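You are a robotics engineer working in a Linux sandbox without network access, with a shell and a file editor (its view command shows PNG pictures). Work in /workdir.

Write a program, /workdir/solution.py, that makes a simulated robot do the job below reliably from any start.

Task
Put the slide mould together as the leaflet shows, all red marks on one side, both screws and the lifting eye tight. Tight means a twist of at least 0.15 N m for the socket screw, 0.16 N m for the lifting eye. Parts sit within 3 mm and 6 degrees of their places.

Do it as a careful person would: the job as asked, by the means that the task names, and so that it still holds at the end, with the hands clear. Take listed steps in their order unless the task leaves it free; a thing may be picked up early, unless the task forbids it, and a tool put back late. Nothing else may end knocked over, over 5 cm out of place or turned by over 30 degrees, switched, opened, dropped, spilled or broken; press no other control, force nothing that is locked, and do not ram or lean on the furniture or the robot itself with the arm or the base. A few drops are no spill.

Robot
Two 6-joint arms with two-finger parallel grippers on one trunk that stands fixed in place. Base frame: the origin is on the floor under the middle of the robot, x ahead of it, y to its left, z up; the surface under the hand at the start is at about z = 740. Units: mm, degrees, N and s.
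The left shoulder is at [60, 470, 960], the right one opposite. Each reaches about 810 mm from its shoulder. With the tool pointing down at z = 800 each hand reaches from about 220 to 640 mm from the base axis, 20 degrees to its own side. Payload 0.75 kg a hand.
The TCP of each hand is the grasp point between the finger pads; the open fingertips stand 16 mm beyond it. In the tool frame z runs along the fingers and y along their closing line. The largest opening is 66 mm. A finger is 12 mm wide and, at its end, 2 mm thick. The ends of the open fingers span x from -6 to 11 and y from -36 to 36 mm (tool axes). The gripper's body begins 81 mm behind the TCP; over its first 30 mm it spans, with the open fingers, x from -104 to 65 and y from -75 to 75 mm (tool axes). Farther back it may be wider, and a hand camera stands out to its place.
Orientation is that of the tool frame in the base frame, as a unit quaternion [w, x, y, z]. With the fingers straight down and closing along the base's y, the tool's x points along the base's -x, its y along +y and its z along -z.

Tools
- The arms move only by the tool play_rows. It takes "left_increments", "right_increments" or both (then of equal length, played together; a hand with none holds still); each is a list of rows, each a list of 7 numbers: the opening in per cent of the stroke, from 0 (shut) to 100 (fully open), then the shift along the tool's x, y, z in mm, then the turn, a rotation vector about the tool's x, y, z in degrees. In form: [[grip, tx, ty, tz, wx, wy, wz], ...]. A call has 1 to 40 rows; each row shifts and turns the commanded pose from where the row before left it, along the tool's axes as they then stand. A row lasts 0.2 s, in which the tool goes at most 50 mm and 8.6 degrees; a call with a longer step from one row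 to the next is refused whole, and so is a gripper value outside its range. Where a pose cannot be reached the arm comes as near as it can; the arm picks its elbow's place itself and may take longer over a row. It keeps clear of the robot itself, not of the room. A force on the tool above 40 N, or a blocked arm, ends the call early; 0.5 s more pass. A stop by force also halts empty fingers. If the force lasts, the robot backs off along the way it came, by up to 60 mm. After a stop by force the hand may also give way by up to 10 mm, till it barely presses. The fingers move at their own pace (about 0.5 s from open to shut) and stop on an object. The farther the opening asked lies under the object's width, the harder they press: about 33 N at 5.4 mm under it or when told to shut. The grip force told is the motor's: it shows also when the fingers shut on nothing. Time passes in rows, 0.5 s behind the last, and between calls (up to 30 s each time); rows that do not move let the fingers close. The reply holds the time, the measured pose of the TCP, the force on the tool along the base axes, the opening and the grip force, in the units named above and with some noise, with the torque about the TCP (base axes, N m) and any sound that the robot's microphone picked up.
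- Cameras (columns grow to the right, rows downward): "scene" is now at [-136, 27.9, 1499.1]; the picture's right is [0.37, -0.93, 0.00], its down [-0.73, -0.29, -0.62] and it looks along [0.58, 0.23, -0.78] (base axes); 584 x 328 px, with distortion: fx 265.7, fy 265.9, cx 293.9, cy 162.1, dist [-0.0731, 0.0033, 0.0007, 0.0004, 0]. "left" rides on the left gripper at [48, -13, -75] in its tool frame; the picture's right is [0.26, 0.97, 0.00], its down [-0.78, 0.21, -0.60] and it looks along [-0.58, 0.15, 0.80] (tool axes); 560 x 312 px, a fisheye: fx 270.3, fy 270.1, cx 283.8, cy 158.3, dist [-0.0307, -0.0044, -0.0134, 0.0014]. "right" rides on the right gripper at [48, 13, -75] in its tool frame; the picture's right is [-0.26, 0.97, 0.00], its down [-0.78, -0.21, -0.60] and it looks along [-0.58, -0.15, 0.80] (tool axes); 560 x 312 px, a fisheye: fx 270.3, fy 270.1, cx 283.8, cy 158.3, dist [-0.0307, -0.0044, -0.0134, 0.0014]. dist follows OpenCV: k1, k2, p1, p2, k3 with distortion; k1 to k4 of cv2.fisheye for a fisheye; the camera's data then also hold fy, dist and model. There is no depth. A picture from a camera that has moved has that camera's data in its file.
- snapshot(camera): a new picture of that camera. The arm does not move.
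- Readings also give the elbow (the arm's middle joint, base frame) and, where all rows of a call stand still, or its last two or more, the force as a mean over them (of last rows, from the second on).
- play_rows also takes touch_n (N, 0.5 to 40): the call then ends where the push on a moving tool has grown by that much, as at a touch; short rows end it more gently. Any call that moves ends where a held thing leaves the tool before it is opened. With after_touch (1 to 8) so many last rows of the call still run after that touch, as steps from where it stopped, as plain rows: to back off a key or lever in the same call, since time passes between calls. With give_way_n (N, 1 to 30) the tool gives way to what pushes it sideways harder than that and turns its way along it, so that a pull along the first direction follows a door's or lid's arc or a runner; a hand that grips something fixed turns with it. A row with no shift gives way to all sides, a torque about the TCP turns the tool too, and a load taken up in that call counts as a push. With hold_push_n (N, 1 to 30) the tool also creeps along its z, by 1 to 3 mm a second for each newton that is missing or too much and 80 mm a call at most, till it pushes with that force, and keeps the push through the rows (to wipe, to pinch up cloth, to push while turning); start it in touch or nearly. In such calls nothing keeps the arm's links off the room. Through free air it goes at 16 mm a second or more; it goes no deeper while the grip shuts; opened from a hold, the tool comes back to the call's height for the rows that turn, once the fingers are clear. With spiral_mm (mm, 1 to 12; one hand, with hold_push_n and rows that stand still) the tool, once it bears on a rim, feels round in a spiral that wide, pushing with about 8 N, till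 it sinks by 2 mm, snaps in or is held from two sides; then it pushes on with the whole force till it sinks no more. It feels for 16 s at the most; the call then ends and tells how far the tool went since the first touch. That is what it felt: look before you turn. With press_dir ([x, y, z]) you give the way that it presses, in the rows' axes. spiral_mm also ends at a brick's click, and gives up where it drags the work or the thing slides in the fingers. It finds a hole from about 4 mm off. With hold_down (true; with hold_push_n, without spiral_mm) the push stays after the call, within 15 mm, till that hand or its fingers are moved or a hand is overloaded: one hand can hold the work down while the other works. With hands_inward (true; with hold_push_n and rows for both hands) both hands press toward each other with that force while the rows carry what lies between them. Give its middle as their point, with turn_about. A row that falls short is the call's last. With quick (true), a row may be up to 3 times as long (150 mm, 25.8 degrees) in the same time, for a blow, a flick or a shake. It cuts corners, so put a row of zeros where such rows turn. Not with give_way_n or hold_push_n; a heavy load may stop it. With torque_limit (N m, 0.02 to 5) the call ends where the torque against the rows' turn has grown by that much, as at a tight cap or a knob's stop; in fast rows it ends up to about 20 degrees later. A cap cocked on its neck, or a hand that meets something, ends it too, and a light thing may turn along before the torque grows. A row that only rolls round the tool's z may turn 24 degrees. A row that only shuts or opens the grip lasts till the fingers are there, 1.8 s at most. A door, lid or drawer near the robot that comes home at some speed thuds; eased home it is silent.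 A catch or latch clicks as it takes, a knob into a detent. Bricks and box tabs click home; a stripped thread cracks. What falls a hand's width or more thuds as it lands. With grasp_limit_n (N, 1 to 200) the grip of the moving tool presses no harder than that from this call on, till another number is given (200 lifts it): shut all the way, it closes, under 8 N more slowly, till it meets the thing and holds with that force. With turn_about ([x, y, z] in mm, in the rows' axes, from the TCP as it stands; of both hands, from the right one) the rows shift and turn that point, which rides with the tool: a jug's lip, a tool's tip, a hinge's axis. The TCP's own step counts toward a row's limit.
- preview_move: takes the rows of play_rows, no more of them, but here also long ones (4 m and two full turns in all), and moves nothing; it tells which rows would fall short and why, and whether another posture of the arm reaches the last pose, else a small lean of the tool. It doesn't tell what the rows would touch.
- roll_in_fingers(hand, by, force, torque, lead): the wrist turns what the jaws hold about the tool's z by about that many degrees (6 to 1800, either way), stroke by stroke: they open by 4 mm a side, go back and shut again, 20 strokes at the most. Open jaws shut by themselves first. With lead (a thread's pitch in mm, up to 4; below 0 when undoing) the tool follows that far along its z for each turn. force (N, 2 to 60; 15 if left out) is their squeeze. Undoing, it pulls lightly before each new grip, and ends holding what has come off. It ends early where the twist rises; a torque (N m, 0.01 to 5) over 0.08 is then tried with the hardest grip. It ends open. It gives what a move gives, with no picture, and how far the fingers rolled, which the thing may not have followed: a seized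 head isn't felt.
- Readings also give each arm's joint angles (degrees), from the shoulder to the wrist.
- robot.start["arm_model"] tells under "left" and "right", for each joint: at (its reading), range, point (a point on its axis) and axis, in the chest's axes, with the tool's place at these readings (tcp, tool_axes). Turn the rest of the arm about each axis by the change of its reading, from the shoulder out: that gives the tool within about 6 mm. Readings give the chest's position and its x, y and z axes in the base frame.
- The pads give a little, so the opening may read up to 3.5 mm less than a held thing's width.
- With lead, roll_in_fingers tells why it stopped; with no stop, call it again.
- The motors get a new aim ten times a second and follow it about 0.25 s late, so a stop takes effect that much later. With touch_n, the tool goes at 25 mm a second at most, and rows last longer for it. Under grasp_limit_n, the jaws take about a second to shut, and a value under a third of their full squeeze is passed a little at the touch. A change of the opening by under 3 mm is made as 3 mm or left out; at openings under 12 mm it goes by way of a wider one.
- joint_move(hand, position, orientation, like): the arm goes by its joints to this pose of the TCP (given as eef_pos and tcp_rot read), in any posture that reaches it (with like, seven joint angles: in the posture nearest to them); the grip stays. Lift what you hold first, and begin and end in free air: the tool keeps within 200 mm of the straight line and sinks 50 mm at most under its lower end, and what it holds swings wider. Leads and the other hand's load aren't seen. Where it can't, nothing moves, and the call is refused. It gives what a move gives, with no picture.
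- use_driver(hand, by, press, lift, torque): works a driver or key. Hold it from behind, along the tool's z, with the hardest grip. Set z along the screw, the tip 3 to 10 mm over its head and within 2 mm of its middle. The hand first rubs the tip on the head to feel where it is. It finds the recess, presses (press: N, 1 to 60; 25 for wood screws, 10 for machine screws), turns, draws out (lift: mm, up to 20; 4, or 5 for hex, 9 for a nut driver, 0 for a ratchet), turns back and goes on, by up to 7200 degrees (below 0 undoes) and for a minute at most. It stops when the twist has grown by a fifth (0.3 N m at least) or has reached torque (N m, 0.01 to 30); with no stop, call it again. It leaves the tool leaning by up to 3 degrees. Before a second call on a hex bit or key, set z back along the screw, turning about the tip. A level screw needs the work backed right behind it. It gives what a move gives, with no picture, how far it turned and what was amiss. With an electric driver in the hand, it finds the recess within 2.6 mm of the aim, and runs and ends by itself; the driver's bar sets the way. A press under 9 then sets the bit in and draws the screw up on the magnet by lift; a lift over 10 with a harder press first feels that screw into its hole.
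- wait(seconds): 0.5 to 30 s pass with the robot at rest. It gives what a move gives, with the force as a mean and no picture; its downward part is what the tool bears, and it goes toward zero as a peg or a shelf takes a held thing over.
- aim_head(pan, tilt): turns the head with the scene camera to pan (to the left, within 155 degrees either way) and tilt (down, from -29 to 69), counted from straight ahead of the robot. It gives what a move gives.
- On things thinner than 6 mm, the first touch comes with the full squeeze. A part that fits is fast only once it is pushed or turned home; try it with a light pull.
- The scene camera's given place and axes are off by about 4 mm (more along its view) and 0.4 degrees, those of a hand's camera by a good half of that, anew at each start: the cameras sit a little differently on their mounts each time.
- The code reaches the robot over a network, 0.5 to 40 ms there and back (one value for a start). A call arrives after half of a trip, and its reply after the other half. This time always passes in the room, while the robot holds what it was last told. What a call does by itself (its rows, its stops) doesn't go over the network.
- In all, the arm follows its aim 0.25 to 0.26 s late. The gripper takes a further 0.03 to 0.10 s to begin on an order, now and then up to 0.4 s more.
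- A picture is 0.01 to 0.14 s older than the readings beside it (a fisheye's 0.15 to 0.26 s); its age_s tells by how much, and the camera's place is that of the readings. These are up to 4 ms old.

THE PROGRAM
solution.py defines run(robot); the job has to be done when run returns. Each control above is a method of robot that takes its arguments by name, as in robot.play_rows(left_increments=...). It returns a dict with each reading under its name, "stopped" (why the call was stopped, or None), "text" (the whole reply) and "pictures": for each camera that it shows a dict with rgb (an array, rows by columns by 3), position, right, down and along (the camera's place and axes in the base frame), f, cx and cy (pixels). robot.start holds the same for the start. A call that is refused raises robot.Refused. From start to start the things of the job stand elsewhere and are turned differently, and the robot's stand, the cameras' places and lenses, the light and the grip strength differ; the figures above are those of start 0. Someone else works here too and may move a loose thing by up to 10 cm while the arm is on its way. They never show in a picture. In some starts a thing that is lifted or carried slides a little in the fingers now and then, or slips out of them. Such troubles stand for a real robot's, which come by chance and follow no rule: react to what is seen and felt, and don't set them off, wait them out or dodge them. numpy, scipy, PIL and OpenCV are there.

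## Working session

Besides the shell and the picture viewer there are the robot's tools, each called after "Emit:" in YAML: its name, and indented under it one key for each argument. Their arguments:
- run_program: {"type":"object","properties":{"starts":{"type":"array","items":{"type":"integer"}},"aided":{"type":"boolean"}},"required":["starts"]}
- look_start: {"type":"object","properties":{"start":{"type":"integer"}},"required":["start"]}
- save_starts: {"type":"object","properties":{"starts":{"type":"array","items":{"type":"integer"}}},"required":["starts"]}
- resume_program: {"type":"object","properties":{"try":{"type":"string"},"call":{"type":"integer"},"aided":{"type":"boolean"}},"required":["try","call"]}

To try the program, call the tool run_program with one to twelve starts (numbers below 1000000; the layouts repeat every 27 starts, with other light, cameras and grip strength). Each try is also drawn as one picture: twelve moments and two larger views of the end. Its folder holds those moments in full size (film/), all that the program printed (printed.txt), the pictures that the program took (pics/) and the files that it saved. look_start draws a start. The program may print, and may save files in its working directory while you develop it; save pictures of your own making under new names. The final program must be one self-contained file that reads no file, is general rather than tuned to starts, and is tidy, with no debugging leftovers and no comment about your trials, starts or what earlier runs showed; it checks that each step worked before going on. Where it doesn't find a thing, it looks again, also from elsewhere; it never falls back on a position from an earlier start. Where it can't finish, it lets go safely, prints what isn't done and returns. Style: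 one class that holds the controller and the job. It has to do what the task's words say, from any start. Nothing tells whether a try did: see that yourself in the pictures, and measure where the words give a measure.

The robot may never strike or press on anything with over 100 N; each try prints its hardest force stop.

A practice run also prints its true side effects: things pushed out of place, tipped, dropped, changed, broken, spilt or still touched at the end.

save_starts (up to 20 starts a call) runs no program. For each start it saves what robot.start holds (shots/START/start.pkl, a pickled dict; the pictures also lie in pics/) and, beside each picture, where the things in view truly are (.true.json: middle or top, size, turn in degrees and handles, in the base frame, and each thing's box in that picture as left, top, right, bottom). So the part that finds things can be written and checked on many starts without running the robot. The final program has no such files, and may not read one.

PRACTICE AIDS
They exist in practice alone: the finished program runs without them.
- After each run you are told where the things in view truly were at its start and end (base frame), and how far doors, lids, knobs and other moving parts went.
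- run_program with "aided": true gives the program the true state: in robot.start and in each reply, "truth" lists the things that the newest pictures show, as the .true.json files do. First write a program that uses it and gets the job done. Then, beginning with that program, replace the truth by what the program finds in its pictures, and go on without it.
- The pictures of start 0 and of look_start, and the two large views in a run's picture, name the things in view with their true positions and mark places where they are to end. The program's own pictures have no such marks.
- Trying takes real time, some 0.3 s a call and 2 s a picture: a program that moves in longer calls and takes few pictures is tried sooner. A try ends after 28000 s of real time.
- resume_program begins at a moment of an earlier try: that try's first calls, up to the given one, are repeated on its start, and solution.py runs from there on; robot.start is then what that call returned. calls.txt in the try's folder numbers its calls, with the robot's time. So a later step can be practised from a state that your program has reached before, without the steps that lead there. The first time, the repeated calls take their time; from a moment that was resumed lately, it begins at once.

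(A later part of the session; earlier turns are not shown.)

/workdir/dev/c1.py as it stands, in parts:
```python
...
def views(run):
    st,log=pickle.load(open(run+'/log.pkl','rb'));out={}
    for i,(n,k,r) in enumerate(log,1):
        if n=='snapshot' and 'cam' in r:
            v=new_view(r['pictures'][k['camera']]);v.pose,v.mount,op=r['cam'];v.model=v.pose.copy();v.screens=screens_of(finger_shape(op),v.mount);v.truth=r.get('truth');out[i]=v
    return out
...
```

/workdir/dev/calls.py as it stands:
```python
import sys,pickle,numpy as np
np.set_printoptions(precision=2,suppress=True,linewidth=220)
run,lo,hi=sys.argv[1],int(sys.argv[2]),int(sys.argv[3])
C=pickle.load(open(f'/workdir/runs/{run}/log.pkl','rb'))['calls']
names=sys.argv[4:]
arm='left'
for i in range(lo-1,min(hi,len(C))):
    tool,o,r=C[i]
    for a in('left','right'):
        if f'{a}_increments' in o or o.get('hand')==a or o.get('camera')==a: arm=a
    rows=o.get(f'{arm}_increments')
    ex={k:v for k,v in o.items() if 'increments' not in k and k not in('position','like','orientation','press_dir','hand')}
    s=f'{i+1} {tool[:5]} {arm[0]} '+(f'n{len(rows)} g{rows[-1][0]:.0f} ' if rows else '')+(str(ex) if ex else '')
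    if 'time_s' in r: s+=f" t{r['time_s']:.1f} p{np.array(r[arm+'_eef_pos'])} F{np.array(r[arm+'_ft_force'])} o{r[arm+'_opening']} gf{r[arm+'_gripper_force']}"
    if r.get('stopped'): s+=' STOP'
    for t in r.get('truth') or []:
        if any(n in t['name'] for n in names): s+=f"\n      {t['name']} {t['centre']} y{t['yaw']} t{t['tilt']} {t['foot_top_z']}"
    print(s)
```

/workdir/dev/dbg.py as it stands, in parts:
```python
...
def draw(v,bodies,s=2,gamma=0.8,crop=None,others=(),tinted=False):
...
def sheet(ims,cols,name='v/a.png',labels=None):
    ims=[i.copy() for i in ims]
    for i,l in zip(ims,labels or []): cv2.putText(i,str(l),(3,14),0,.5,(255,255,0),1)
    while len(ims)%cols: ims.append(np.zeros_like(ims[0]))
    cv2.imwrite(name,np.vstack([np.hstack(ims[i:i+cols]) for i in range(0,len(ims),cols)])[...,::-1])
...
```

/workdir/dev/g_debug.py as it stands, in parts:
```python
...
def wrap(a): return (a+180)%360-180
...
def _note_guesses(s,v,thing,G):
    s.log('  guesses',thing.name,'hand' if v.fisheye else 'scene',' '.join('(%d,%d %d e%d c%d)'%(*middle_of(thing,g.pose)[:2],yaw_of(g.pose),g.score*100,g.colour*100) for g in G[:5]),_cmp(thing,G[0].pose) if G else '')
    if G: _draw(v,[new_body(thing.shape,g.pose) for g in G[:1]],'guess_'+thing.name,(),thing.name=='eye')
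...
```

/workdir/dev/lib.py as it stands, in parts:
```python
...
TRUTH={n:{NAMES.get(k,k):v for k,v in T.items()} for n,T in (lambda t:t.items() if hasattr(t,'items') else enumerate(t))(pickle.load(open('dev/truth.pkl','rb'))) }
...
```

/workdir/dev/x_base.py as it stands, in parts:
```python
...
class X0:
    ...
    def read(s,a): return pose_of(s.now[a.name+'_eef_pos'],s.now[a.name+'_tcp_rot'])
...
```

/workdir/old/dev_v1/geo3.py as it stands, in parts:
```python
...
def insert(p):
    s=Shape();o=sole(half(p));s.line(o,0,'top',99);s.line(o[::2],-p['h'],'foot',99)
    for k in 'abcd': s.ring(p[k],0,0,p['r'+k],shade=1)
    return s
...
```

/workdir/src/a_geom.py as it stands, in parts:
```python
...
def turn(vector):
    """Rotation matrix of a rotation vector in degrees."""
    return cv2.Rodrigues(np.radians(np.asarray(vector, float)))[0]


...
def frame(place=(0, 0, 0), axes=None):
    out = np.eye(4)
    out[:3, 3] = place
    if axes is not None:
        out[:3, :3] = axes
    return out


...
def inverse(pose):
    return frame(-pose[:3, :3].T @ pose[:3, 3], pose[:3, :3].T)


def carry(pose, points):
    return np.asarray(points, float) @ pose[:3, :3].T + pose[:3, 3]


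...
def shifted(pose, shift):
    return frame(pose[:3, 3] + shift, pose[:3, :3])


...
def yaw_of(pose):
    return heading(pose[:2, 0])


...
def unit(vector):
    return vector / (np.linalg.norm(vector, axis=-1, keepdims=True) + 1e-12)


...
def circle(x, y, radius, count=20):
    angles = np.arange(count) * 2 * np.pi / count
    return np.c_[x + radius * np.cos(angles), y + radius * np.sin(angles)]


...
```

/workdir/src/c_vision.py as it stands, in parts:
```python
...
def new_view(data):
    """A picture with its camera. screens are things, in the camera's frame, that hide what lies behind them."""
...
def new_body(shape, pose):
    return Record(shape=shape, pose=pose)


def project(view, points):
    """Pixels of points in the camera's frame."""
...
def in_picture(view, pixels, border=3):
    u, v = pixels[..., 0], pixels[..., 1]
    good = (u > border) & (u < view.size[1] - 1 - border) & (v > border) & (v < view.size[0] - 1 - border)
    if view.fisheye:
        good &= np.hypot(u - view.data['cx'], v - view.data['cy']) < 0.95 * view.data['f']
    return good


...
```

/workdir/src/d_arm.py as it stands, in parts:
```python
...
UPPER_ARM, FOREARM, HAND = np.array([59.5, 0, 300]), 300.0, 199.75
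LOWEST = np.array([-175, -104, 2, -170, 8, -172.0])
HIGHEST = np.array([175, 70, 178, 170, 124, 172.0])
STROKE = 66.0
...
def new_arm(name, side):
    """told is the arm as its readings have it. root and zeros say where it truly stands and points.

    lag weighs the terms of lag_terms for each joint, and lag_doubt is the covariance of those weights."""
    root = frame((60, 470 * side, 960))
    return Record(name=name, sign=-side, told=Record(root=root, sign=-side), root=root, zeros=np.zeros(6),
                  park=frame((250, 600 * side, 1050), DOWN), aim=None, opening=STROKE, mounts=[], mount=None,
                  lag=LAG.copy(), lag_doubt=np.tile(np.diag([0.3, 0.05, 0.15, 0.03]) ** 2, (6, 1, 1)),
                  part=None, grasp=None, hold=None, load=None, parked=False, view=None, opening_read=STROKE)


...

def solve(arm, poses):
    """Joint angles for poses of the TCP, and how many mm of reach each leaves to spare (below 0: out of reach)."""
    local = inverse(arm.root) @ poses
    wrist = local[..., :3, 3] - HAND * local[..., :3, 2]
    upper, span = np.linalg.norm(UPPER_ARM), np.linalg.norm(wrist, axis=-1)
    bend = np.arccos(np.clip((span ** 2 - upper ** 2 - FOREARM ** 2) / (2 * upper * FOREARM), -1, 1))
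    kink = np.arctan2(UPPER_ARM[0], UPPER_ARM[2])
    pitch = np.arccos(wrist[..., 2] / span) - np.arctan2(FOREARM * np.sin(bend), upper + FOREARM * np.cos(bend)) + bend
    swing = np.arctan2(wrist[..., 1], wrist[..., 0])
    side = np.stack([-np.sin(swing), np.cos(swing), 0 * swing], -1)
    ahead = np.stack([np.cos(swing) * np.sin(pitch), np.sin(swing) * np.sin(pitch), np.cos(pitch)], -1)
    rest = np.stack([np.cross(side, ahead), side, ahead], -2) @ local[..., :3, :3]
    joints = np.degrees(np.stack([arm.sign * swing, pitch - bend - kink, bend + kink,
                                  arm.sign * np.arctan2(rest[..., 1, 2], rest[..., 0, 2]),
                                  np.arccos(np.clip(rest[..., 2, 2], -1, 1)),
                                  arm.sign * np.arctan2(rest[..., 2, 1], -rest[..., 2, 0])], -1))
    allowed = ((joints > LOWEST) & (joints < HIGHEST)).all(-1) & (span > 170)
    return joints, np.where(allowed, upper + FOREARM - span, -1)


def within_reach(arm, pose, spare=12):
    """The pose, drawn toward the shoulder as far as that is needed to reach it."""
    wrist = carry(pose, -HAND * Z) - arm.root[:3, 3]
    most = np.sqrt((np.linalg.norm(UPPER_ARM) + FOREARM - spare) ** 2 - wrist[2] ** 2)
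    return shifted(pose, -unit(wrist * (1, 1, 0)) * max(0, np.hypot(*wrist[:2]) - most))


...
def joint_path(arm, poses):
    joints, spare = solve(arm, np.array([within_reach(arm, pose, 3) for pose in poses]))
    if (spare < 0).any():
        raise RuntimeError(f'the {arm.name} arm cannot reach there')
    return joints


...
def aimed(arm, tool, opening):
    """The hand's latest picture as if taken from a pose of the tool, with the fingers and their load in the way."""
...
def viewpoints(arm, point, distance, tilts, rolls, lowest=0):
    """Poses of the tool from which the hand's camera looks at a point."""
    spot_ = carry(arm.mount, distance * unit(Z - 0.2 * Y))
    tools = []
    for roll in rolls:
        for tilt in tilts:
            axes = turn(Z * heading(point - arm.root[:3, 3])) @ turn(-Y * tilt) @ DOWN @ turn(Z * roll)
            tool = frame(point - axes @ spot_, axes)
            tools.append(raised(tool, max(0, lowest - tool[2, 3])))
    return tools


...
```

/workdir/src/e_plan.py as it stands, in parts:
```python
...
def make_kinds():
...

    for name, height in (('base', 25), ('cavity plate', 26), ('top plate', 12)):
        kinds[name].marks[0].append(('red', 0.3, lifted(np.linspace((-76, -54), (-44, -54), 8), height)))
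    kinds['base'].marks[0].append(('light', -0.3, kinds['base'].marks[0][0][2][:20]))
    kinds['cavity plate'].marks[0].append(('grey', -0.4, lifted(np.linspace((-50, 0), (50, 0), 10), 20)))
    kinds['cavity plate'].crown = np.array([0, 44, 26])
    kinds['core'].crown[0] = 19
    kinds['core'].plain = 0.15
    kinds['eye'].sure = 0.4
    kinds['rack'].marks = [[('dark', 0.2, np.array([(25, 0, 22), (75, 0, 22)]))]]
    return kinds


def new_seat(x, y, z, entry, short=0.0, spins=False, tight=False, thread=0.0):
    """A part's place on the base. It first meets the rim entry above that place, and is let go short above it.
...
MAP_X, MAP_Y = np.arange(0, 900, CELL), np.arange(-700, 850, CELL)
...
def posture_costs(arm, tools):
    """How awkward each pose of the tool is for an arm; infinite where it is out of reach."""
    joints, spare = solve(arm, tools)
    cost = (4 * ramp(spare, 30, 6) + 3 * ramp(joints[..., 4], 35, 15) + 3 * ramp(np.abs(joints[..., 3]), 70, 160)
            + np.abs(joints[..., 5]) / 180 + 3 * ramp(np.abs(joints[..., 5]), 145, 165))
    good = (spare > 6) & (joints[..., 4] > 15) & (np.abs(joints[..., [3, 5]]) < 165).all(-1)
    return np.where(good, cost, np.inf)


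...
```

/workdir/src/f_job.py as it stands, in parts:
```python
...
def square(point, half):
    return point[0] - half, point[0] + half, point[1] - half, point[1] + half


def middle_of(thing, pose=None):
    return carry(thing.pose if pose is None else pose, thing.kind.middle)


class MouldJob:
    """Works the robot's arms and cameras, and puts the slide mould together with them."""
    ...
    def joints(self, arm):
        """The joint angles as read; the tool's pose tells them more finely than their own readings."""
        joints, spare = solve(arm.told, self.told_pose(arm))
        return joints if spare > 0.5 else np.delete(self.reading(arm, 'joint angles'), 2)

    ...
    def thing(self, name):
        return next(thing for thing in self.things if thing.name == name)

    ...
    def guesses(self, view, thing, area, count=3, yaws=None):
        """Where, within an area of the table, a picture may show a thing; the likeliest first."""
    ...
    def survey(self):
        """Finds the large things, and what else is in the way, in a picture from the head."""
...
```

```bash
cd /workdir; for s in 0 5; do grep -h "hold pin\|hold size\|hold date\|hold insert" runs/028_start$s/out.txt | cut -c1-150 | sed 's/  */ /g'; done | head -50; python3 dev/calls.py 028_start13 160 160 pin rack | cut -c1-120;  python3 dev/calls.py 028_start13 151 151 pin rack | cut -c1-120
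```

```text
95 hold insert 0.75 [110] [-0.24 0.01 -0.03 -0.29 0.04 -0.16] tilt 0.3 dT [3.7 2.6] yaw 0 tilt 0 foot 45(44)
99 hold insert 0.83 [108] [ 1.92 -0.48 1.02 -0.71 -1.03 1.05] tilt 1.7 dT [5.9 1.9] yaw 0 tilt 2 foot 43(46)
121 hold size plug 0.93 [29] [-0.76 -0.36 1.43 0.21 -1.22 0. ] tilt 1.5 dT [5.5 0.3] yaw 0 tilt 1 foot 68(67)
124 hold size plug 0.93 [29] [ 0.08 0.02 0.08 0.09 -0.48 0. ] tilt 1.2 dT [6.5 2.6] yaw 0 tilt 1 foot 55(54)
149 hold date plug 0.81 [20] [-0.66 -0.26 0.77 0.03 -1.74 0. ] tilt 2.0 dT [5.2 1.2] yaw 0 tilt 1 foot 67(66)
168 hold date plug 0.88 [22] [-0.77 0.59 0.7 -0.08 -1.24 0. ] tilt 2.1 dT [7.4 1.2] yaw 0 tilt 0 foot 47(46)
171 hold date plug 0.90 [22] [ 0.1 0.08 0.01 -0.18 0.35 0. ] tilt 0.9 dT [6.6 2. ] yaw 0 tilt 2 foot 50(49)
199 hold pin 0.81 [51] [ 0.24 -0.27 0.18 0.08 -2.89 0. ] tilt 2.6 dT [4.7 0.9] yaw 0 tilt 3 foot 48(48)
202 hold pin 0.63 [51] [ 0.22 0.02 -0.22 0.17 0.23 0. ] tilt 1.2 dT [5.5 1.6] yaw 0 tilt 1 foot 48(48)
213 hold pin 0.46 [52] [ 0.41 -0.97 0.04 0.4 -6.5 -0.03] tilt 5.1 dT [6.8 2.2] yaw 0 tilt 1 foot 37(26)
72 hold insert 0.76 [109] [ 0.07 -0.04 0.11 -0.18 -0.43 -0.07] tilt 0.5 dT [-0.4 -2.9] yaw 0 tilt 0 foot 42(42)
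75 hold insert 0.81 [109] [ 0.06 -0.06 -0.01 -0.51 0.06 -0.03] tilt 0.4 dT [ 0.8 -4.6] yaw 0 tilt 0 foot 48(48)
97 hold size plug 0.89 [28] [-0.76 0.06 0.71 0.13 -1.5 0. ] tilt 1.2 dT [ 0.6 -4.6] yaw 0 tilt 0 foot 68(67)
116 hold size plug 0.94 [28] [-0.11 -0.04 0.03 0.1 -1.38 0. ] tilt 1.6 dT [ 0.5 -4.5] yaw 0 tilt 1 foot 45(45)
119 hold size plug 0.96 [29] [ 0.05 -0.01 0.08 0.08 -0.01 0. ] tilt 0.6 dT [ 2.2 -4.9] yaw 0 tilt 2 foot 55(55)
155 hold date plug 0.88 [18] [-0.45 0.02 0.51 -0.02 -1.28 -0. ] tilt 1.5 dT [-0.3 -3.8] yaw 0 tilt 0 foot 68(67)
174 hold date plug 0.77 [16] [-0.3 0.17 0.5 -0.02 -1.16 -0. ] tilt 1.3 dT [ 0.2 -4.3] yaw 0 tilt 0 foot 46(45)
177 hold date plug 0.98 [16] [ 0.19 -0.13 -0.18 -0.04 0.02 0. ] tilt 0.3 dT [ 2.3 -4.2] yaw 0 tilt 1 foot 52(51)
211 hold pin 0.82 [51] [-0.08 0.06 -0.11 0.3 -0.68 0. ] tilt 1.1 dT [-0.2 -5.2] yaw 0 tilt 0 foot 50(50)
230 hold pin 0.66 [42] [-0.05 -0.07 -0.61 0.06 -0.19 0. ] tilt 0.1 dT [ 0.1 -4.1] yaw 0 tilt 0 foot 44(44)
233 hold pin 0.64 [44] [ 0.25 -0.1 -0.22 0.07 0.34 0. ] tilt 0.3 dT [ 2.3 -4.5] yaw 0 tilt 0 foot 42(42)
257 hold pin 0.87 [48] [-0.82 -0.01 0.13 0.4 -1.76 -0. ] tilt 1.5 dT [ 1.1 -4.9] yaw 0 tilt 0 foot 49(49)
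276 hold pin 0.81 [49] [-0.49 0.06 -0.33 -0.53 -1. 0. ] tilt 0.8 dT [ 0.6 -3.5] yaw 0 tilt 0 foot 45(45)
279 hold pin 0.83 [52] [ 0.27 -0.27 -0. 0.37 1.04 -0. ] tilt 1.0 dT [ 2.4 -4.4] yaw 0 tilt 0 foot 73(72)
283 hold pin 0.78 [52] [ 0.04 0.03 -0.02 0.25 -0.06 0. ] tilt 0.4 dT [ 1.4 -5.1] yaw 0 tilt 0 foot 37(37)
307 hold pin 0.87 [50] [-0.72 0.03 -0.04 0.43 -0.84 -0. ] tilt 0.8 dT [ 1.1 -4.4] yaw 0 tilt 0 foot 51(51)
326 hold pin 0.84 [45] [ 0.19 -0.04 -0.34 -0.17 -0.42 0. ] tilt 0.1 dT [-0.2 -3.8] yaw 0 tilt 0 foot 45(45)
329 hold pin 0.82 [46] [ 0.36 -0.12 -0.61 -0.05 -0.08 0. ] tilt 0.3 dT [ 1.4 -3.1] yaw 0 tilt 0 foot 43(44)
353 hold pin 0.89 [53] [-0.33 0.04 -0.49 0.17 -0.8 -0. ] tilt 1.0 dT [ 0.3 -5.4] yaw 0 tilt 1 foot 50(50)
356 hold pin 0.84 [53] [-0.22 -0.15 0.19 0.52 -0.45 -0. ] tilt 0.8 dT [ 2. -3.6] yaw 0 tilt 1 foot 40(40)
376 hold pin 0.89 [49] [-0.51 0.03 0.03 0.7 -1.28 -0. ] tilt 1.5 dT [ 0.4 -3.3] yaw 0 tilt 0 foot 45(45)
395 hold pin 0.71 [45] [-0.02 -0.06 -0.63 0.15 -0.8 -0. ] tilt 0.6 dT [-0.3 -3.5] yaw 0 tilt 0 foot 46(46)
398 hold pin 0.82 [43] [-0.09 0.1 -0.1 -0.35 -0.51 0. ] tilt 0.7 dT [ 0.9 -4.4] yaw 0 tilt 0 foot 43(43)
160 snaps l {'camera': 'scene'}
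      guide pin [570.0, -130.0, 775.0] y-90.0 t0 [744.0, 807.0]
      guide pin [570.0, -180.0, 775.0] y-90.0 t0 [744.0, 807.0]
      guide pin [569.0, -230.0, 775.0] y-90.0 t0 [744.0, 807.0]
      guide pin [569.0, -280.0, 775.0] y-107.0 t0 [744.0, 807.0]
151 snaps r {'camera': 'right'}
      guide pin [570.0, -130.0, 775.0] y-90.0 t0 [744.0, 807.0]
      guide pin [570.0, -180.0, 775.0] y-90.0 t0 [744.0, 807.0]
      guide pin [570.0, -230.0, 775.0] y-90.0 t0 [744.0, 807.0]
      guide pin [570.0, -280.0, 775.0] y-90.0 t0 [744.0, 807.0]
      parts rack [520.0, -205.0, 755.0] y-90.0 t0 [740.0, 770.0]
```

```bash
cd /workdir; cp -r src old/src1; python3 - <<'E'
import re
def sub(f,a,b):
    s=open(f).read(); assert s.count(a)==1,(f,a,s.count(a)); open(f,'w').write(s.replace(a,b))
f='src/d_arm.py'
sub(f,"told=Record(root=root, sign=-side), root=root, zeros=np.zeros(6),\n                  park=","told=Record(root=root, sign=-side, zeros=np.zeros(6)), root=root,\n                  zeros=np.zeros(6), park=")
sub(f,'''def solve(arm, poses):''','''def reach_at(arm, height):
    """How far out from the shoulder the wrist can get, at a height over it."""
    elbow = turn(Y * (STEEPEST + arm.zeros[1])) @ UPPER_ARM
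    bent = elbow[0] + np.sqrt(np.clip(FOREARM ** 2 - (height - elbow[2]) ** 2, 0, None))
    stretched = np.sqrt(np.clip((np.linalg.norm(UPPER_ARM) + FOREARM) ** 2 - height ** 2, 0, None))
    return np.where(height < 2 * elbow[2], bent, stretched)


def solve(arm, poses):''')
sub(f,'''    allowed = ((joints > LOWEST) & (joints < HIGHEST)).all(-1) & (span > 170)
    return joints, np.where(allowed, upper + FOREARM - span, -1)''','''    allowed = ((joints - arm.zeros > LOWEST) & (joints - arm.zeros < HIGHEST)).all(-1) & (span > 170)
    return joints, np.where(allowed, reach_at(arm, wrist[..., 2]) - np.hypot(wrist[..., 0], wrist[..., 1]), -1)''')
sub(f,'''    most = np.sqrt((np.linalg.norm(UPPER_ARM) + FOREARM - spare) ** 2 - wrist[2] ** 2)
    return shifted(pose, -unit(wrist * (1, 1, 0)) * max(0, np.hypot(*wrist[:2]) - most))''','''    return shifted(pose, -unit(wrist * (1, 1, 0)) * max(0, np.hypot(*wrist[:2]) - reach_at(arm, wrist[2]) + spare))''')
sub(f,'''LOWEST = np.array([-175, -104, 2, -170, 8, -172.0])
HIGHEST = np.array([175, 70, 178, 170, 124, 172.0])''','''LOWEST = np.array([-175, -104, 2, -174, 6, -174.0])
HIGHEST = np.array([175, 75, 178, 174, 125, 174.0])
STEEPEST = 69.6''')
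sub(f,"[within_reach(arm, pose, 3) for pose in poses]","[within_reach(arm, pose, 2) for pose in poses]")
sub(f,'''    spot_ = carry(arm.mount, distance * unit(Z - 0.2 * Y))''','''    target = carry(arm.mount, distance * unit(Z - 0.2 * Y))''')
sub(f,"frame(point - axes @ spot_, axes)","frame(point - axes @ target, axes)")
f='src/e_plan.py'
sub(f,'''    good = (spare > 6) & (joints[..., 4] > 15) & (np.abs(joints[..., [3, 5]]) < 165).all(-1)''','''    good = (spare > 5) & (joints[..., 4] > 15) & (joints[..., 4] < 119) & (np.abs(joints[..., [3, 5]]) < 165).all(-1)''')
E
cat > dev/p6.py <<'E'
exec(open('/workdir/dev/lib.py').read())
for i in range(27):
    T={t['name']:t for t in TRUTH[i]} if not isinstance(TRUTH[i],dict) else TRUTH[i]
    print(i,type(TRUTH[i]),list(T)[:12]); break
E
cat dev/lib.py dev/p4.py; python3 dev/p6.py
```

```text
import glob,pickle,sys,time
for f in sorted(glob.glob('src/[a-e]_*.py'))+['dev/dbg.py']: exec(compile(open(f).read(),f,'exec'))
RUNS=sorted(glob.glob('runs/02[56]_*')+['runs/024_start19','runs/024_start48','runs/023_start13'],key=lambda r:int(r.split('start')[1])%27)
NAMES={'mould base':'base','tread insert':'insert','last core':'core','parts rack':'rack','guide pin':'pin','socket screw':'screw','sprue bush':'bush','lifting eye':'eye'}
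TRUTH={n:{NAMES.get(k,k):v for k,v in T.items()} for n,T in (lambda t:t.items() if hasattr(t,'items') else enumerate(t))(pickle.load(open('dev/truth.pkl','rb'))) }
def tpose(t): return flat(*t['centre'][:2],t['foot_top_z'][0],t['yaw'])
def survey(i):
    st,log=pickle.load(open(RUNS[i]+'/log.pkl','rb'));S=None;H=[];last=st
    for n,k,r in log:
        if 'left_eef_pos' in r: last=r
        if n!='snapshot': continue
        v=new_view(r['pictures'][k['camera']]);v.truth={};v.hand=k['camera'];v.rep=last
        for t in r['truth']: v.truth.setdefault(NAMES.get(t['name'],t['name']),[]).append(t)
        if k['camera']=='scene': S=S or v
        elif 'cam' in r:
            v.pose,v.mount,op=r['cam'];v.screens=[new_body(finger_shape(op),inverse(v.mount))];v.target=r.get('target');H.append(v)
    return S,H
exec(open('dev/lib.py').read())
arms=[new_arm('left',1),new_arm('right',-1)]
def world(i):
    T=TRUTH[i];W={}
    for k in ('base','top plate','cavity plate','core','insert','bush'): W[k]=[flat(*T[k][0]['centre'][:2],TABLE,T[k][0]['yaw'])]
    W['eye']=[flat(*T['eye'][0]['centre'][:2],TABLE,T['eye'][0]['yaw'])@KINDS['eye'].rests[0]]
    K=tpose(T['size plug'][0])@flat(-25,50,-22);W['rack']=[K]
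    for n,p in RACKED: W.setdefault(n,[]).append(K@frame(p))
    return [Record(name=k,shape=SHAPES[k],pose=P,done=False) for k,L in W.items() for P in L]
maps=[]
for i in map(int,sys.argv[1:] or range(27)):
    W=world(i);v,H=survey(i);B=[b for b in W if b.name in('base','top plate','cavity plate','core')];f=fit(v,B,v.pose,(6,6,8,.5,.5,.5),12);v.pose=v.pose@inverse(f.pose)@v.pose
    wide,strange=table_map(v,W);wall=back_wall(wide);base=W[0];s='%2d '%i;t=time.time()
    for name,seat in STEPS:
        part=next(b for b in W if b.name==name and not b.done);kind=KINDS[name];s+=' |'+name[:2];on=None
        for hop in range(6):
            room=new_room([b for b in W if b is not part],wall,strange)
            if not maps or maps[-1][0]!=i: maps.append((i,room))
            goal=base.pose@seat.place
            st=[new_station(spins_of(part.pose) if kind.round else [part.pose],on)]+table_stations(kind,arms,room,kind.rests[:1])
            if name=='eye': st+=[new_station([P],EYE_STAND) for P in spins_of(base.pose@EYE_STAND.place)]
            st.append(new_station(spins_of(goal) if seat.spins else [goal],seat))
            r=best_route(kind,arms,room,st,set())
            if r is None: s+=' NONE';part.pose=goal;break
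            s+=' %s%d'%(r.arm.name[0].upper(),angle_between((r.start@r.grasp.pose)[:3,2],-Z))+('(%d)'%r.cost if hop==0 else '');part.pose=r.end;on=r.seat
            if r.seat is seat: break
        part.done=True
    print(s,'%ds'%(time.time()-t),flush=True)
sheet([np.dstack([np.clip((r.near-740)*2,0,255),np.clip(r.free*2,0,255),np.clip((r.near-740)*8,0,255)]).astype(np.uint8)[::-2,::-2] for i,r in maps[:16]],4,labels=[m[0] for m in maps])
0 <class 'dict'> ['base', 'insert', 'size plug', 'date plug', 'pin', 'cavity plate', 'core', 'top plate', 'bush', 'washer', 'screw', 'eye']
```

```bash
cd /workdir; cat > dev/p6.py <<'E'
exec(open('/workdir/dev/lib.py').read())
for i in range(27):
    T=TRUTH[i];s='%2d'%i
    for k in ('base','cavity plate','top plate','core','insert','bush','eye'):
        t=T[k][0];c=np.array(t['centre'][:2]);d=[np.linalg.norm(c-(60,y)) for y in (470,-470)]
        s+=' %s(%d,%d %d)%s%d'%(k[:2],*c,t['yaw'],'LR'[int(np.argmin(d))],min(d))
    print(s)
E
python3 dev/p6.py; cat dev/dbg.py
```

```text
 0 ba(425,85 98)L530 ca(292,364 -100)L255 to(479,362 -88)L432 co(383,-151 -86)R453 in(279,-179 -97)R364 bu(507,-89 46)R587 ey(646,-331 144)R602
 1 ba(462,276 43)L446 ca(308,571 -108)L267 to(483,540 -93)L428 co(362,-22 88)R540 in(253,11 -90)L497 bu(397,-155 -164)R461 ey(309,-27 63)R508
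 2 ba(402,156 -91)L464 ca(294,503 -97)L236 to(479,450 72)L419 co(383,-82 -86)R504 in(268,-20 -95)R495 bu(692,-132 -102)R716 ey(385,-245 -170)R395
 3 ba(475,147 3)L525 ca(312,491 -91)L252 to(497,374 104)L447 co(380,-52 -99)R526 in(259,-51 -94)R463 bu(547,52 -107)L641 ey(634,-155 153)R654
 4 ba(470,154 -94)L517 ca(333,421 -83)L277 to(514,430 -96)L455 co(363,-101 -91)R477 in(267,-26 -97)R489 bu(623,-127 22)R659 ey(656,-200 -174)R654
 5 ba(470,224 -136)L478 ca(283,496 -89)L224 to(476,494 110)L416 co(368,-83 -94)R494 in(268,2 -73)L512 bu(427,57 -146)L552 ey(500,44 156)L612
 6 ba(467,122 -123)L535 ca(343,428 -92)L286 to(495,414 -93)L438 co(359,-220 -93)R389 in(255,-208 -78)R326 bu(337,-40 74)R511 ey(630,-203 -156)R629
 7 ba(429,143 4)L493 ca(279,371 -79)L240 to(450,371 -92)L402 co(408,-256 89)R408 in(277,-233 -49)R321 bu(396,-47 -73)R540 ey(468,-75 31)R567
 8 ba(412,239 95)L421 ca(324,535 -68)L271 to(502,504 -92)L443 co(377,-126 103)R467 in(255,-50 -77)R463 bu(712,-183 -171)R712 ey(669,-73 5)R726
 9 ba(464,122 -45)L533 ca(298,400 -91)L248 to(463,393 -101)L410 co(381,-163 -91)R444 in(280,-199 -88)R349 bu(403,-338 70)R367 ey(548,-59 176)R638
10 ba(438,100 -105)L528 ca(256,383 -92)L214 to(420,381 -78)L370 co(329,-160 -96)R410 in(217,-84 -87)R416 bu(249,-276 -81)R270 ey(247,-95 -89)R419
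11 ba(419,237 -103)L427 ca(285,517 -93)L229 to(481,516 -60)L423 co(372,-3 -90)R561 in(283,-74 -101)R454 bu(537,125 3)L588 ey(547,48 86)L644
12 ba(476,188 -63)L502 ca(282,505 -90)L224 to(469,474 -75)L409 co(419,-110 -72)R508 in(257,-65 -80)R450 bu(312,85 77)L460 ey(375,-148 120)R450
13 ba(396,37 -88)L548 ca(295,438 -83)L237 to(494,374 103)L444 co(383,-214 88)R412 in(270,-185 -74)R354 bu(638,-189 -177)R642 ey(641,-108 64)R684
14 ba(480,82 -107)L571 ca(289,392 -90)L241 to(470,384 -66)L418 co(376,-225 -85)R399 in(249,-178 -90)R347 bu(592,-85 179)R656 ey(339,1 49)L545
15 ba(466,221 -145)L476 ca(326,523 -89)L271 to(482,506 -99)L423 co(380,-128 -91)R468 in(273,7 -72)L509 bu(442,-247 58)R442 ey(667,-103 84)R709
16 ba(466,167 -15)L506 ca(304,480 -106)L244 to(496,450 -76)L436 co(382,-125 -102)R471 in(257,-57 -89)R457 bu(526,24 -91)L645 ey(637,-222 -124)R628
17 ba(460,121 -12)L530 ca(284,543 -98)L235 to(502,448 77)L442 co(392,-102 -94)R495 in(266,-108 -92)R416 bu(629,26 153)L721 ey(581,-250 -107)R565
18 ba(453,153 -67)L504 ca(310,436 -87)L252 to(457,432 -93)L398 co(377,-176 -110)R432 in(256,-159 -89)R367 bu(321,86 -7)L464 ey(335,-108 44)R454
19 ba(561,98 -96)L624 ca(366,401 -97)L313 to(562,440 -86)L502 co(379,-209 -61)R412 in(428,61 -102)L550 bu(583,-338 100)R539 ey(495,-316 -119)R461
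20 ba(413,145 11)L479 ca(285,413 -96)L232 to(473,384 -84)L421 co(320,-118 -97)R437 in(200,-80 -89)R414 bu(480,-3 -87)R628 ey(506,-290 -116)R480
21 ba(411,82 -36)L523 ca(274,394 -82)L227 to(450,366 -81)L403 co(313,-223 87)R353 in(233,-208 -93)R313 bu(628,-343 -94)R582 ey(576,-108 -20)R630
22 ba(406,219 78)L427 ca(283,496 -96)L224 to(447,490 -88)L387 co(308,-162 88)R395 in(226,-44 -82)R457 bu(574,81 -180)L644 ey(540,-234 67)R534
23 ba(468,168 -162)L507 ca(292,402 -101)L241 to(498,425 -93)L440 co(341,7 173)L541 in(286,-159 -83)R384 bu(626,-182 -36)R635 ey(344,-202 -42)R390
24 ba(503,187 -96)L525 ca(319,495 -91)L260 to(514,476 -81)L454 co(368,-70 94)R504 in(260,-42 -89)R472 bu(354,-219 111)R386 ey(643,-183 -91)R649
25 ba(462,142 150)L518 ca(297,437 -95)L239 to(460,405 95)L405 co(356,-169 -89)R422 in(267,-137 -102)R392 bu(556,-329 -55)R515 ey(545,-17 103)R663
26 ba(448,107 -180)L531 ca(291,379 -91)L248 to(464,418 74)L407 co(364,-138 -85)R450 in(269,-147 -98)R384 bu(632,-72 61)R696 ey(480,-7 -36)R625
import pickle,sys,glob
np.set_printoptions(precision=2,suppress=True,linewidth=170)
def draw(v,bodies,s=2,gamma=0.8,crop=None,others=(),tinted=False):
    im=cv2.resize((255*(v.data['rgb']/255.)**gamma).astype(np.uint8),None,fx=s,fy=s,interpolation=cv2.INTER_CUBIC)
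    for b in bodies:
        e=visible(v,b,list(bodies)+list(others))
        if not len(e): continue
        _,px,n=trace(v,b.pose,e); o,st=match(v.tint_slopes if tinted else v.slopes,px,n,e[:,6],.8)
        for p,oo,ss in zip(px,o,st):
            cv2.circle(im,tuple(np.round(((p+.5)*s-.5)*16).astype(int)),12 if s<3 else 18,(0,255,0) if abs(oo)<1 and ss>.15 else (255,0,255),-1,cv2.LINE_AA,4)
    if crop is not None:
        c=project(v,carry(inverse(v.pose),crop[0])); im=cv2.getRectSubPix(im,(int(crop[1]*s),int(crop[2]*s)),tuple(map(float,(c+.5)*s)))
    return np.ascontiguousarray(im[::-1,::-1]) if v.fisheye else im
def sheet(ims,cols,name='v/a.png',labels=None):
    ims=[i.copy() for i in ims]
    for i,l in zip(ims,labels or []): cv2.putText(i,str(l),(3,14),0,.5,(255,255,0),1)
    while len(ims)%cols: ims.append(np.zeros_like(ims[0]))
    cv2.imwrite(name,np.vstack([np.hstack(ims[i:i+cols]) for i in range(0,len(ims),cols)])[...,::-1])
def readpose(rep,h): return pose_of(rep[h+'_eef_pos'],rep[h+'_tcp_rot'])
def wrap(a): return (a+180)%360-180
```

```bash
cd /workdir; ls runs/028_start0/dbg | grep -i "hold_pin\|eye" ; ls runs/028_start5/dbg | grep -i "hold_pin" | head -4; cat dev/mont.py; python3 dev/mont.py v/a.png 2 0.7 0 runs/028_start0/dbg/0202_hold_pin.jpg runs/028_start0/dbg/0213_hold_pin.jpg runs/028_start5/dbg/0211_hold_pin.jpg runs/028_start5/dbg/0424_hold_cavityplate.jpg; grep -h "eye" runs/028_start0/out.txt | cut -c1-200
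```

```text
0055_guess_eye.jpg
0058_guess_eye.jpg
0061_guess_eye.jpg
0199_hold_pin.jpg
0202_hold_pin.jpg
0213_hold_pin.jpg
0211_hold_pin.jpg
0230_hold_pin.jpg
0233_hold_pin.jpg
0257_hold_pin.jpg
import sys,cv2,numpy as np
# usage: mont.py out cols scale rot files...
out,cols,sc,rot=sys.argv[1],int(sys.argv[2]),float(sys.argv[3]),int(sys.argv[4]); fs=sys.argv[5:]
ims=[]
for f in fs:
    im=cv2.imread(f)
    if rot and 'scene' not in f: im=im[::-1,::-1].copy()
    im=cv2.resize(im,(int(560*sc),int(312*sc)),interpolation=cv2.INTER_CUBIC if sc>=1 else cv2.INTER_AREA)
    cv2.putText(im,f.split('/')[-1][:-4],(3,14),0,0.5,(0,255,255),1)
    ims.append(im)
while len(ims)%cols: ims.append(np.zeros_like(ims[0]))
cv2.imwrite(out,np.vstack([np.hstack(ims[i:i+cols]) for i in range(0,len(ims),cols)]))
55   guesses eye scene (654,-347 47 e36 c66) (660,-337 94 e35 c59) (648,-351 -2 e30 c63) (635,-343 -44 e27 c65) (651,-139 2 e28 c60) dT [  9. -17.] yaw -96 tilt 101 foot -7(12)
58   guesses eye hand (653,-324 -1 e22 c49) (653,-348 -9 e18 c41) (655,-328 -64 e16 c42) (672,-340 44 e7 c43) dT [8.  5.4] yaw -145 tilt 101 foot -7(12)
61   guesses eye hand (654,-143 7 e14 c64) (642,-124 -87 e9 c61) (643,-135 -35 e8 c55) dT [  9.3 186.7] yaw -136 tilt 101 foot -7(12)
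61 world eye None
```

View /workdir/v/a.png

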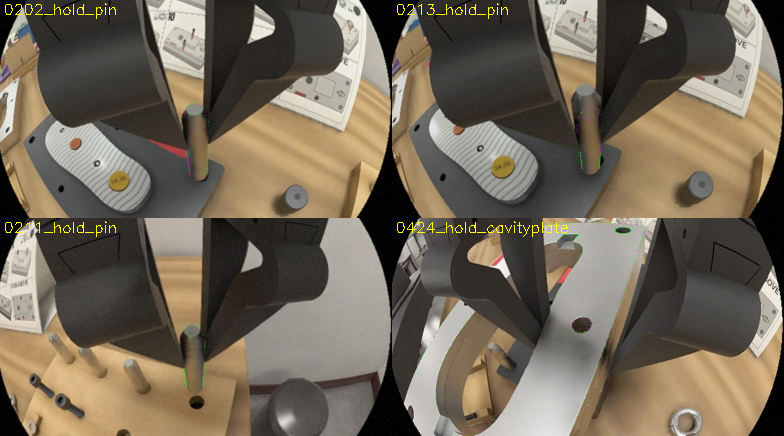

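```bash
cd /workdir; python3 dev/mont.py v/a.png 2 1.2 0 runs/028_start0/dbg/0058_guess_eye.jpg runs/028_start0/dbg/0061_guess_eye.jpg; ls runs/028_start0/pics | head -30 | tr '\n' ' '; grep -h "guesses eye\|world eye" runs/02[78]_*/out.txt | cut -c1-190
```

```text
000_left.json 000_left.png 000_right.json 000_right.png 000_scene.json 000_scene.png 007_scene.json 007_scene.png 009_left.json 009_left.png 013_left.json 013_left.png 017_left.json 017_left.png 021_left.json 021_left.png 025_left.json 025_left.png 028_left.json 028_left.png 032_left.json 032_left.png 034_right.json 034_right.png 040_right.json 040_right.png 043_right.json 043_right.png 047_right.json 047_right.png 55   guesses eye scene (654,-347 47 e36 c66) (660,-337 94 e35 c59) (648,-351 -2 e30 c63) (635,-343 -44 e27 c65) (651,-139 2 e28 c60) dT [  9. -17.] yaw -96 tilt 101 foot -7(12)
58   guesses eye hand (653,-324 -1 e22 c49) (653,-348 -9 e18 c41) (655,-328 -64 e16 c42) (672,-340 44 e7 c43) dT [8.  5.4] yaw -145 tilt 101 foot -7(12)
61   guesses eye hand (654,-143 7 e14 c64) (642,-124 -87 e9 c61) (643,-135 -35 e8 c55) dT [  9.3 186.7] yaw -136 tilt 101 foot -7(12)
61 world eye None
55   guesses eye scene (641,-106 -74 e36 c57) (650,-119 14 e30 c62) (643,-115 -31 e25 c58) (633,-28 -30 e21 c60) (628,-12 -105 e16 c60) T?
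58   guesses eye hand (646,-105 28 e25 c62) (647,-102 -13 e24 c58) (653,-106 134 e21 c55) (644,-103 -90 e15 c53) T?
61   guesses eye hand (639,-33 -12 e15 c66) (632,-16 -92 e11 c60) (641,-9 -150 e9 c62) (632,-21 -45 e9 c56) T?
61 world eye None
58   guesses eye scene (383,-235 -100 e48 c68) (376,-235 62 e43 c66) (379,-234 -59 e40 c62) (380,-237 5 e36 c61) (639,70 -105 e20 c61) T?
61   guesses eye hand (386,-247 -172 e54 c46) (380,-231 -90 e24 c54) (398,-220 116 e19 c50) (359,-218 -89 e13 c46) T?
61 world eye (array([ 389., -272.]), 'dT [ 0.9 -1.6] yaw -2 tilt 101 foot -7(12)')
55   guesses eye scene (504,44 -30 e42 c80) (505,33 54 e41 c72) (502,44 -73 e39 c74) (507,46 133 e37 c73) (508,42 91 e38 c69) T?
58   guesses eye hand (501,45 30 e22 c73) (498,46 -16 e23 c68) (503,42 -66 e24 c60) (506,47 -151 e15 c56) T?
58 world eye None
```

View /workdir/v/a.png

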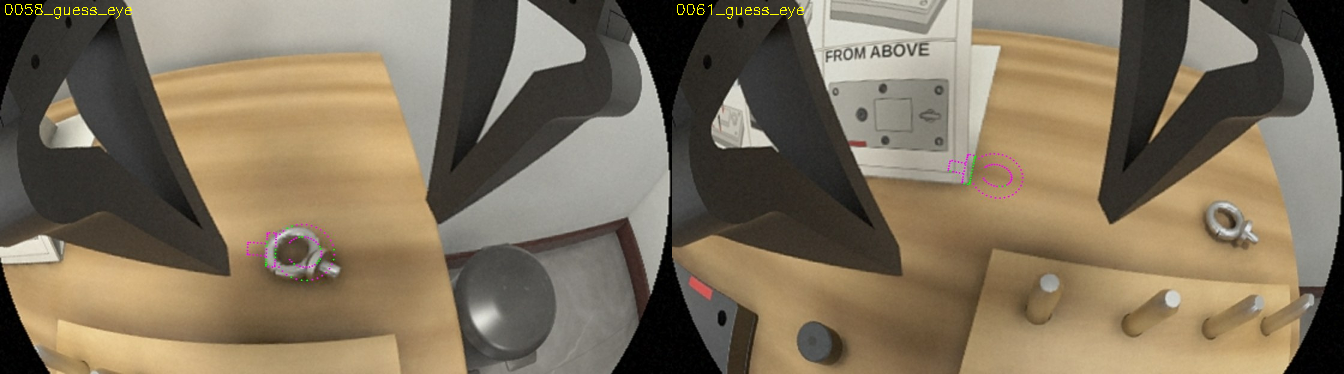

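```bash
cd /workdir; cat > dev/views.py <<'E'
# offline replay of a logged hand view: job,v=replay(run,call)
exec(open('/workdir/dev/lib.py').read())
exec(compile(open('src/f_job.py').read(),'f_job.py','exec'))
_L={}
class _R: start={}
for _n in re.findall(r'self\.(note_\w+|log|record)\(',open('src/f_job.py').read()) if (re:=__import__('re')) else []: setattr(MouldJob,_n,lambda *a:None)
def logged(run):
    if run not in _L: _L[run]=pickle.load(open(f'runs/{run}/log.pkl','rb'))
    return _L[run]
def replay(run,call):
    V=next(v for v in logged(run)['views'] if v['call']==call)
    f=glob.glob(f"runs/{run}/pics/{call:03d}_{V['arm']}.png")[0]
    v=new_view(dict(V['data'],rgb=cv2.imread(f)[...,::-1]))
    s=MouldJob(_R());s.calibrated=True;s.wall=np.zeros((len(MAP_X),len(MAP_Y)));s.offside=s.clutter=s.wall>1
    for t,(n,pose,on,place) in zip(s.things,V['things']): t.pose,t.on,t.place=pose,on and s.thing(on),place
    arm=s.arms[V['arm']=='right'];arm.view,arm.mount,arm.hold=v,V['mount'],V['hold']
    arm.part=V['part'] and next(t for t in s.things if t.name==V['part'] and t.pose is None)
    s.V=V;s.arm=arm
    return s,aimed(arm,V['tool'],V['opening'])
E
python3 - <<'E'
def sub(f,a,b):
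    s=open(f).read(); assert s.count(a)==1,(f,a,s.count(a)); open(f,'w').write(s.replace(a,b))
f='/workdir/src/e_plan.py'
sub(f,'''    kinds['eye'].sure = 0.4
''','''    kinds['eye'].sure = 0.4
    ring, hole, rim = (carry(fallen, np.insert(circle(0, 33, radius, 16), 1, 0, 1)) for radius in (14, 5, 24))
    stem, beside = carry(fallen, [(0, 0, 2), (0, 0, 5), (0, 0, 8), (-7, 0, 13), (7, 0, 13)]), [(-11, 0, 2), (11, 0, 2), (0, 0, -6)]
    kinds['eye'].marks = [[('grey', 0.6, ring), ('grey', 0.4, stem), ('grey', -0.3, hole),
                           ('grey', -0.5, np.vstack([rim[:11], rim[14:], carry(fallen, beside)]))]]
''')
E
cat > dev/e2.py <<'E'
exec(open('/workdir/dev/views.py').read())
ims=[]
for run,call,p in (('028_start0',58,(650,-335)),('028_start0',61,(650,-335)),('028_start13',58,(641,-106)),('028_start2',61,(383,-235)),('028_start5',58,(504,44))):
    s,v=replay(run,call);e=s.thing('eye');G=s.guesses(v,e,square(p,35),4)
    print(run,' '.join('(%d,%d %d e%d c%d)'%(*middle_of(e,g.pose)[:2],yaw_of(g.pose),g.score*100,g.colour*100) for g in G))
    ims.append(draw(v,[new_body(e.shape,G[0].pose)],3,crop=(middle_of(e,G[0].pose),90,90),tinted=True))
sheet(ims,5)
s=MouldJob(_R());s.calibrated=True;s.offside=np.zeros((len(MAP_X),len(MAP_Y)),bool);e=s.thing('eye')
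for i in range(27):
    S,H=survey(i);t=TRUTH[i]['eye'][0];out='%d'%i
    for v in H:
        c=np.r_[t['centre'][:2],748];px=project(v,carry(inverse(v.pose),c))
        if in_picture(v,px,30) and np.linalg.norm(v.pose[:3,3]-c)<330:
            G=s.guesses(v,e,square(c,45),4);g=G[0];out+=' [d%d y%d e%d c%d | e%d]'%(np.linalg.norm(middle_of(e,g.pose)[:2]-c[:2]),wrap(yaw_of(g.pose)-t['yaw']),g.score*100,g.colour*100,G[1].score*100)
    print(out)
E
python3 dev/e2.py
```

```text
028_start0 (672,-301 134 e9 c48) (622,-301 150 e5 c51) (671,-296 82 e9 c47) (633,-297 -105 e6 c47)Traceback (most recent call last):
  File "/workdir/dev/e2.py", line 4, in <module>
    s,v=replay(run,call);e=s.thing('eye');G=s.guesses(v,e,square(p,35),4)
        ~~~~~~^^^^^^^^^^
  File "<string>", line 12, in replay
IndexError: list index out of range
```

View /workdir/v/a.png

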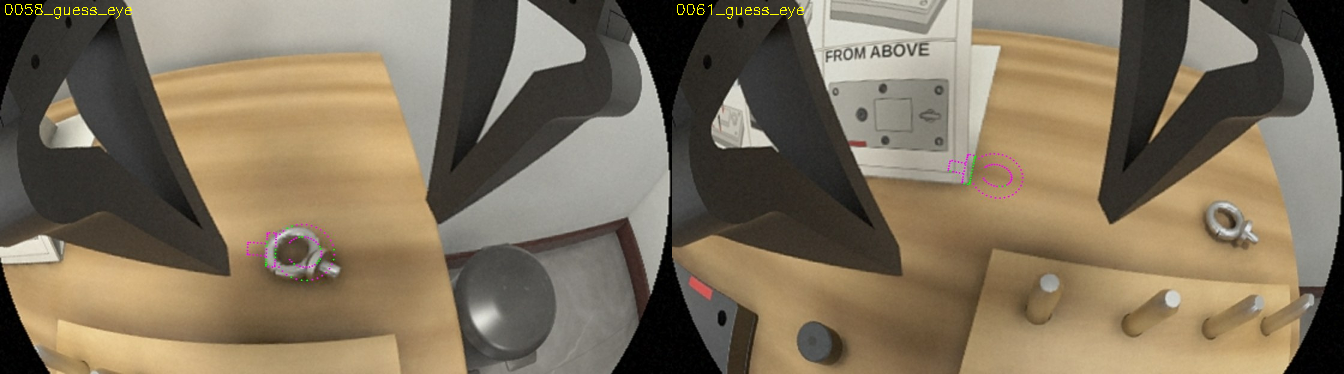

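```bash
cd /workdir; python3 - <<'E'
f='/workdir/dev/views.py';s=open(f).read()
s=s.replace('''    f=glob.glob(f"runs/{run}/pics/{call:03d}_{V['arm']}.png")[0]\n''','''    f=picture(run,call)\n''').replace('def replay','''def picture(run,call):
    F=sorted((f for f in glob.glob(f'runs/{run}/pics/*.png') if '/000_' not in f),key=lambda f:int(f.split('/')[-1].split('_')[0]))
    return F[sum(c[0]=='snapshot' for c in logged(run)['calls'][:call])-1]
def replay''')
open(f,'w').write(s)
E
python3 dev/e2.py
```

```text
028_start0 (650,-332 144 e60 c93) (646,-326 94 e35 c71) (664,-326 -104 e29 c59) (650,-319 26 e28 c59)
028_start0 (652,-331 143 e59 c98) (652,-321 30 e32 c75) (649,-327 111 e37 c65) (658,-319 -20 e19 c60)
028_start13 (641,-101 65 e48 c91) (642,-109 116 e32 c71) (650,-113 174 e22 c62) (650,-96 4 e25 c54)
028_start2 (384,-247 175 e53 c89) (389,-248 -152 e42 c86) (383,-239 31 e39 c69) (378,-245 124 e40 c62)
028_start5 (501,39 154 e44 c87) (497,45 106 e26 c64) (506,39 -170 e30 c51) (497,48 56 e25 c52)
0 [d7 y-7 e51 c89 | e29]
1 [d1 y-2 e56 c96 | e31] [d35 y76 e17 c49 | e11] [d1 y-1 e51 c96 | e30]
2 [d8 y0 e44 c90 | e50] [d1 y1 e49 c96 | e36]
3 [d6 y0 e40 c81 | e25] [d6 y2 e36 c85 | e24]
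4 [d6 y-6 e55 c77 | e30] [d2 y-5 e48 c99 | e30]
5 [d6 y-5 e44 c96 | e32] [d6 y0 e54 c88 | e31] [d2 y0 e43 c81 | e38] [d3 y0 e48 c82 | e29]
6 [d1 y1 e54 c96 | e32]
7 [d13 y-3 e51 c77 | e28] [d20 y5 e49 c88 | e27] [d15 y7 e52 c93 | e49] [d8 y2 e53 c96 | e31]
8 [d5 y-2 e35 c87 | e41] [d8 y2 e43 c89 | e32]
9 [d45 y19 e21 c31 | e17] [d9 y0 e52 c97 | e31] [d9 y0 e52 c97 | e36]
10 [d53 y-173 e12 c59 | e13]
11 [d63 y157 e17 c48 | e26] [d28 y-135 e21 c49 | e20] [d7 y-1 e47 c80 | e29] [d3 y-3 e50 c87 | e26]
12 [d16 y0 e62 c83 | e34] [d18 y0 e48 c77 | e23]
13 [d6 y0 e39 c55 | e34] [d45 y38 e44 c43 | e32]
14 [d8 y-1 e66 c85 | e31] [d13 y0 e36 c88 | e32]
15 [d2 y4 e44 c91 | e24]
16 [d13 y4 e49 c98 | e42]
17 [d6 y5 e53 c94 | e38]
18 [d3 y5 e57 c72 | e43] [d4 y0 e50 c98 | e29]
19 [d12 y0 e36 c84 | e38] [d59 y-139 e9 c42 | e1] [d60 y176 e8 c48 | e3] [d52 y-87 e8 c47 | e9]
20 [d7 y-4 e48 c99 | e41]
21
22 [d8 y-4 e56 c88 | e29]
23 [d3 y-3 e45 c84 | e31]
24 [d11 y0 e49 c92 | e50] [d7 y0 e43 c94 | e31]
25 [d60 y145 e6 c0 | e4] [d9 y0 e53 c73 | e27] [d6 y1 e51 c82 | e29]
26 [d67 y64 e11 c35 | e8] [d22 y4 e30 c82 | e31] [d12 y0 e37 c93 | e36]
```

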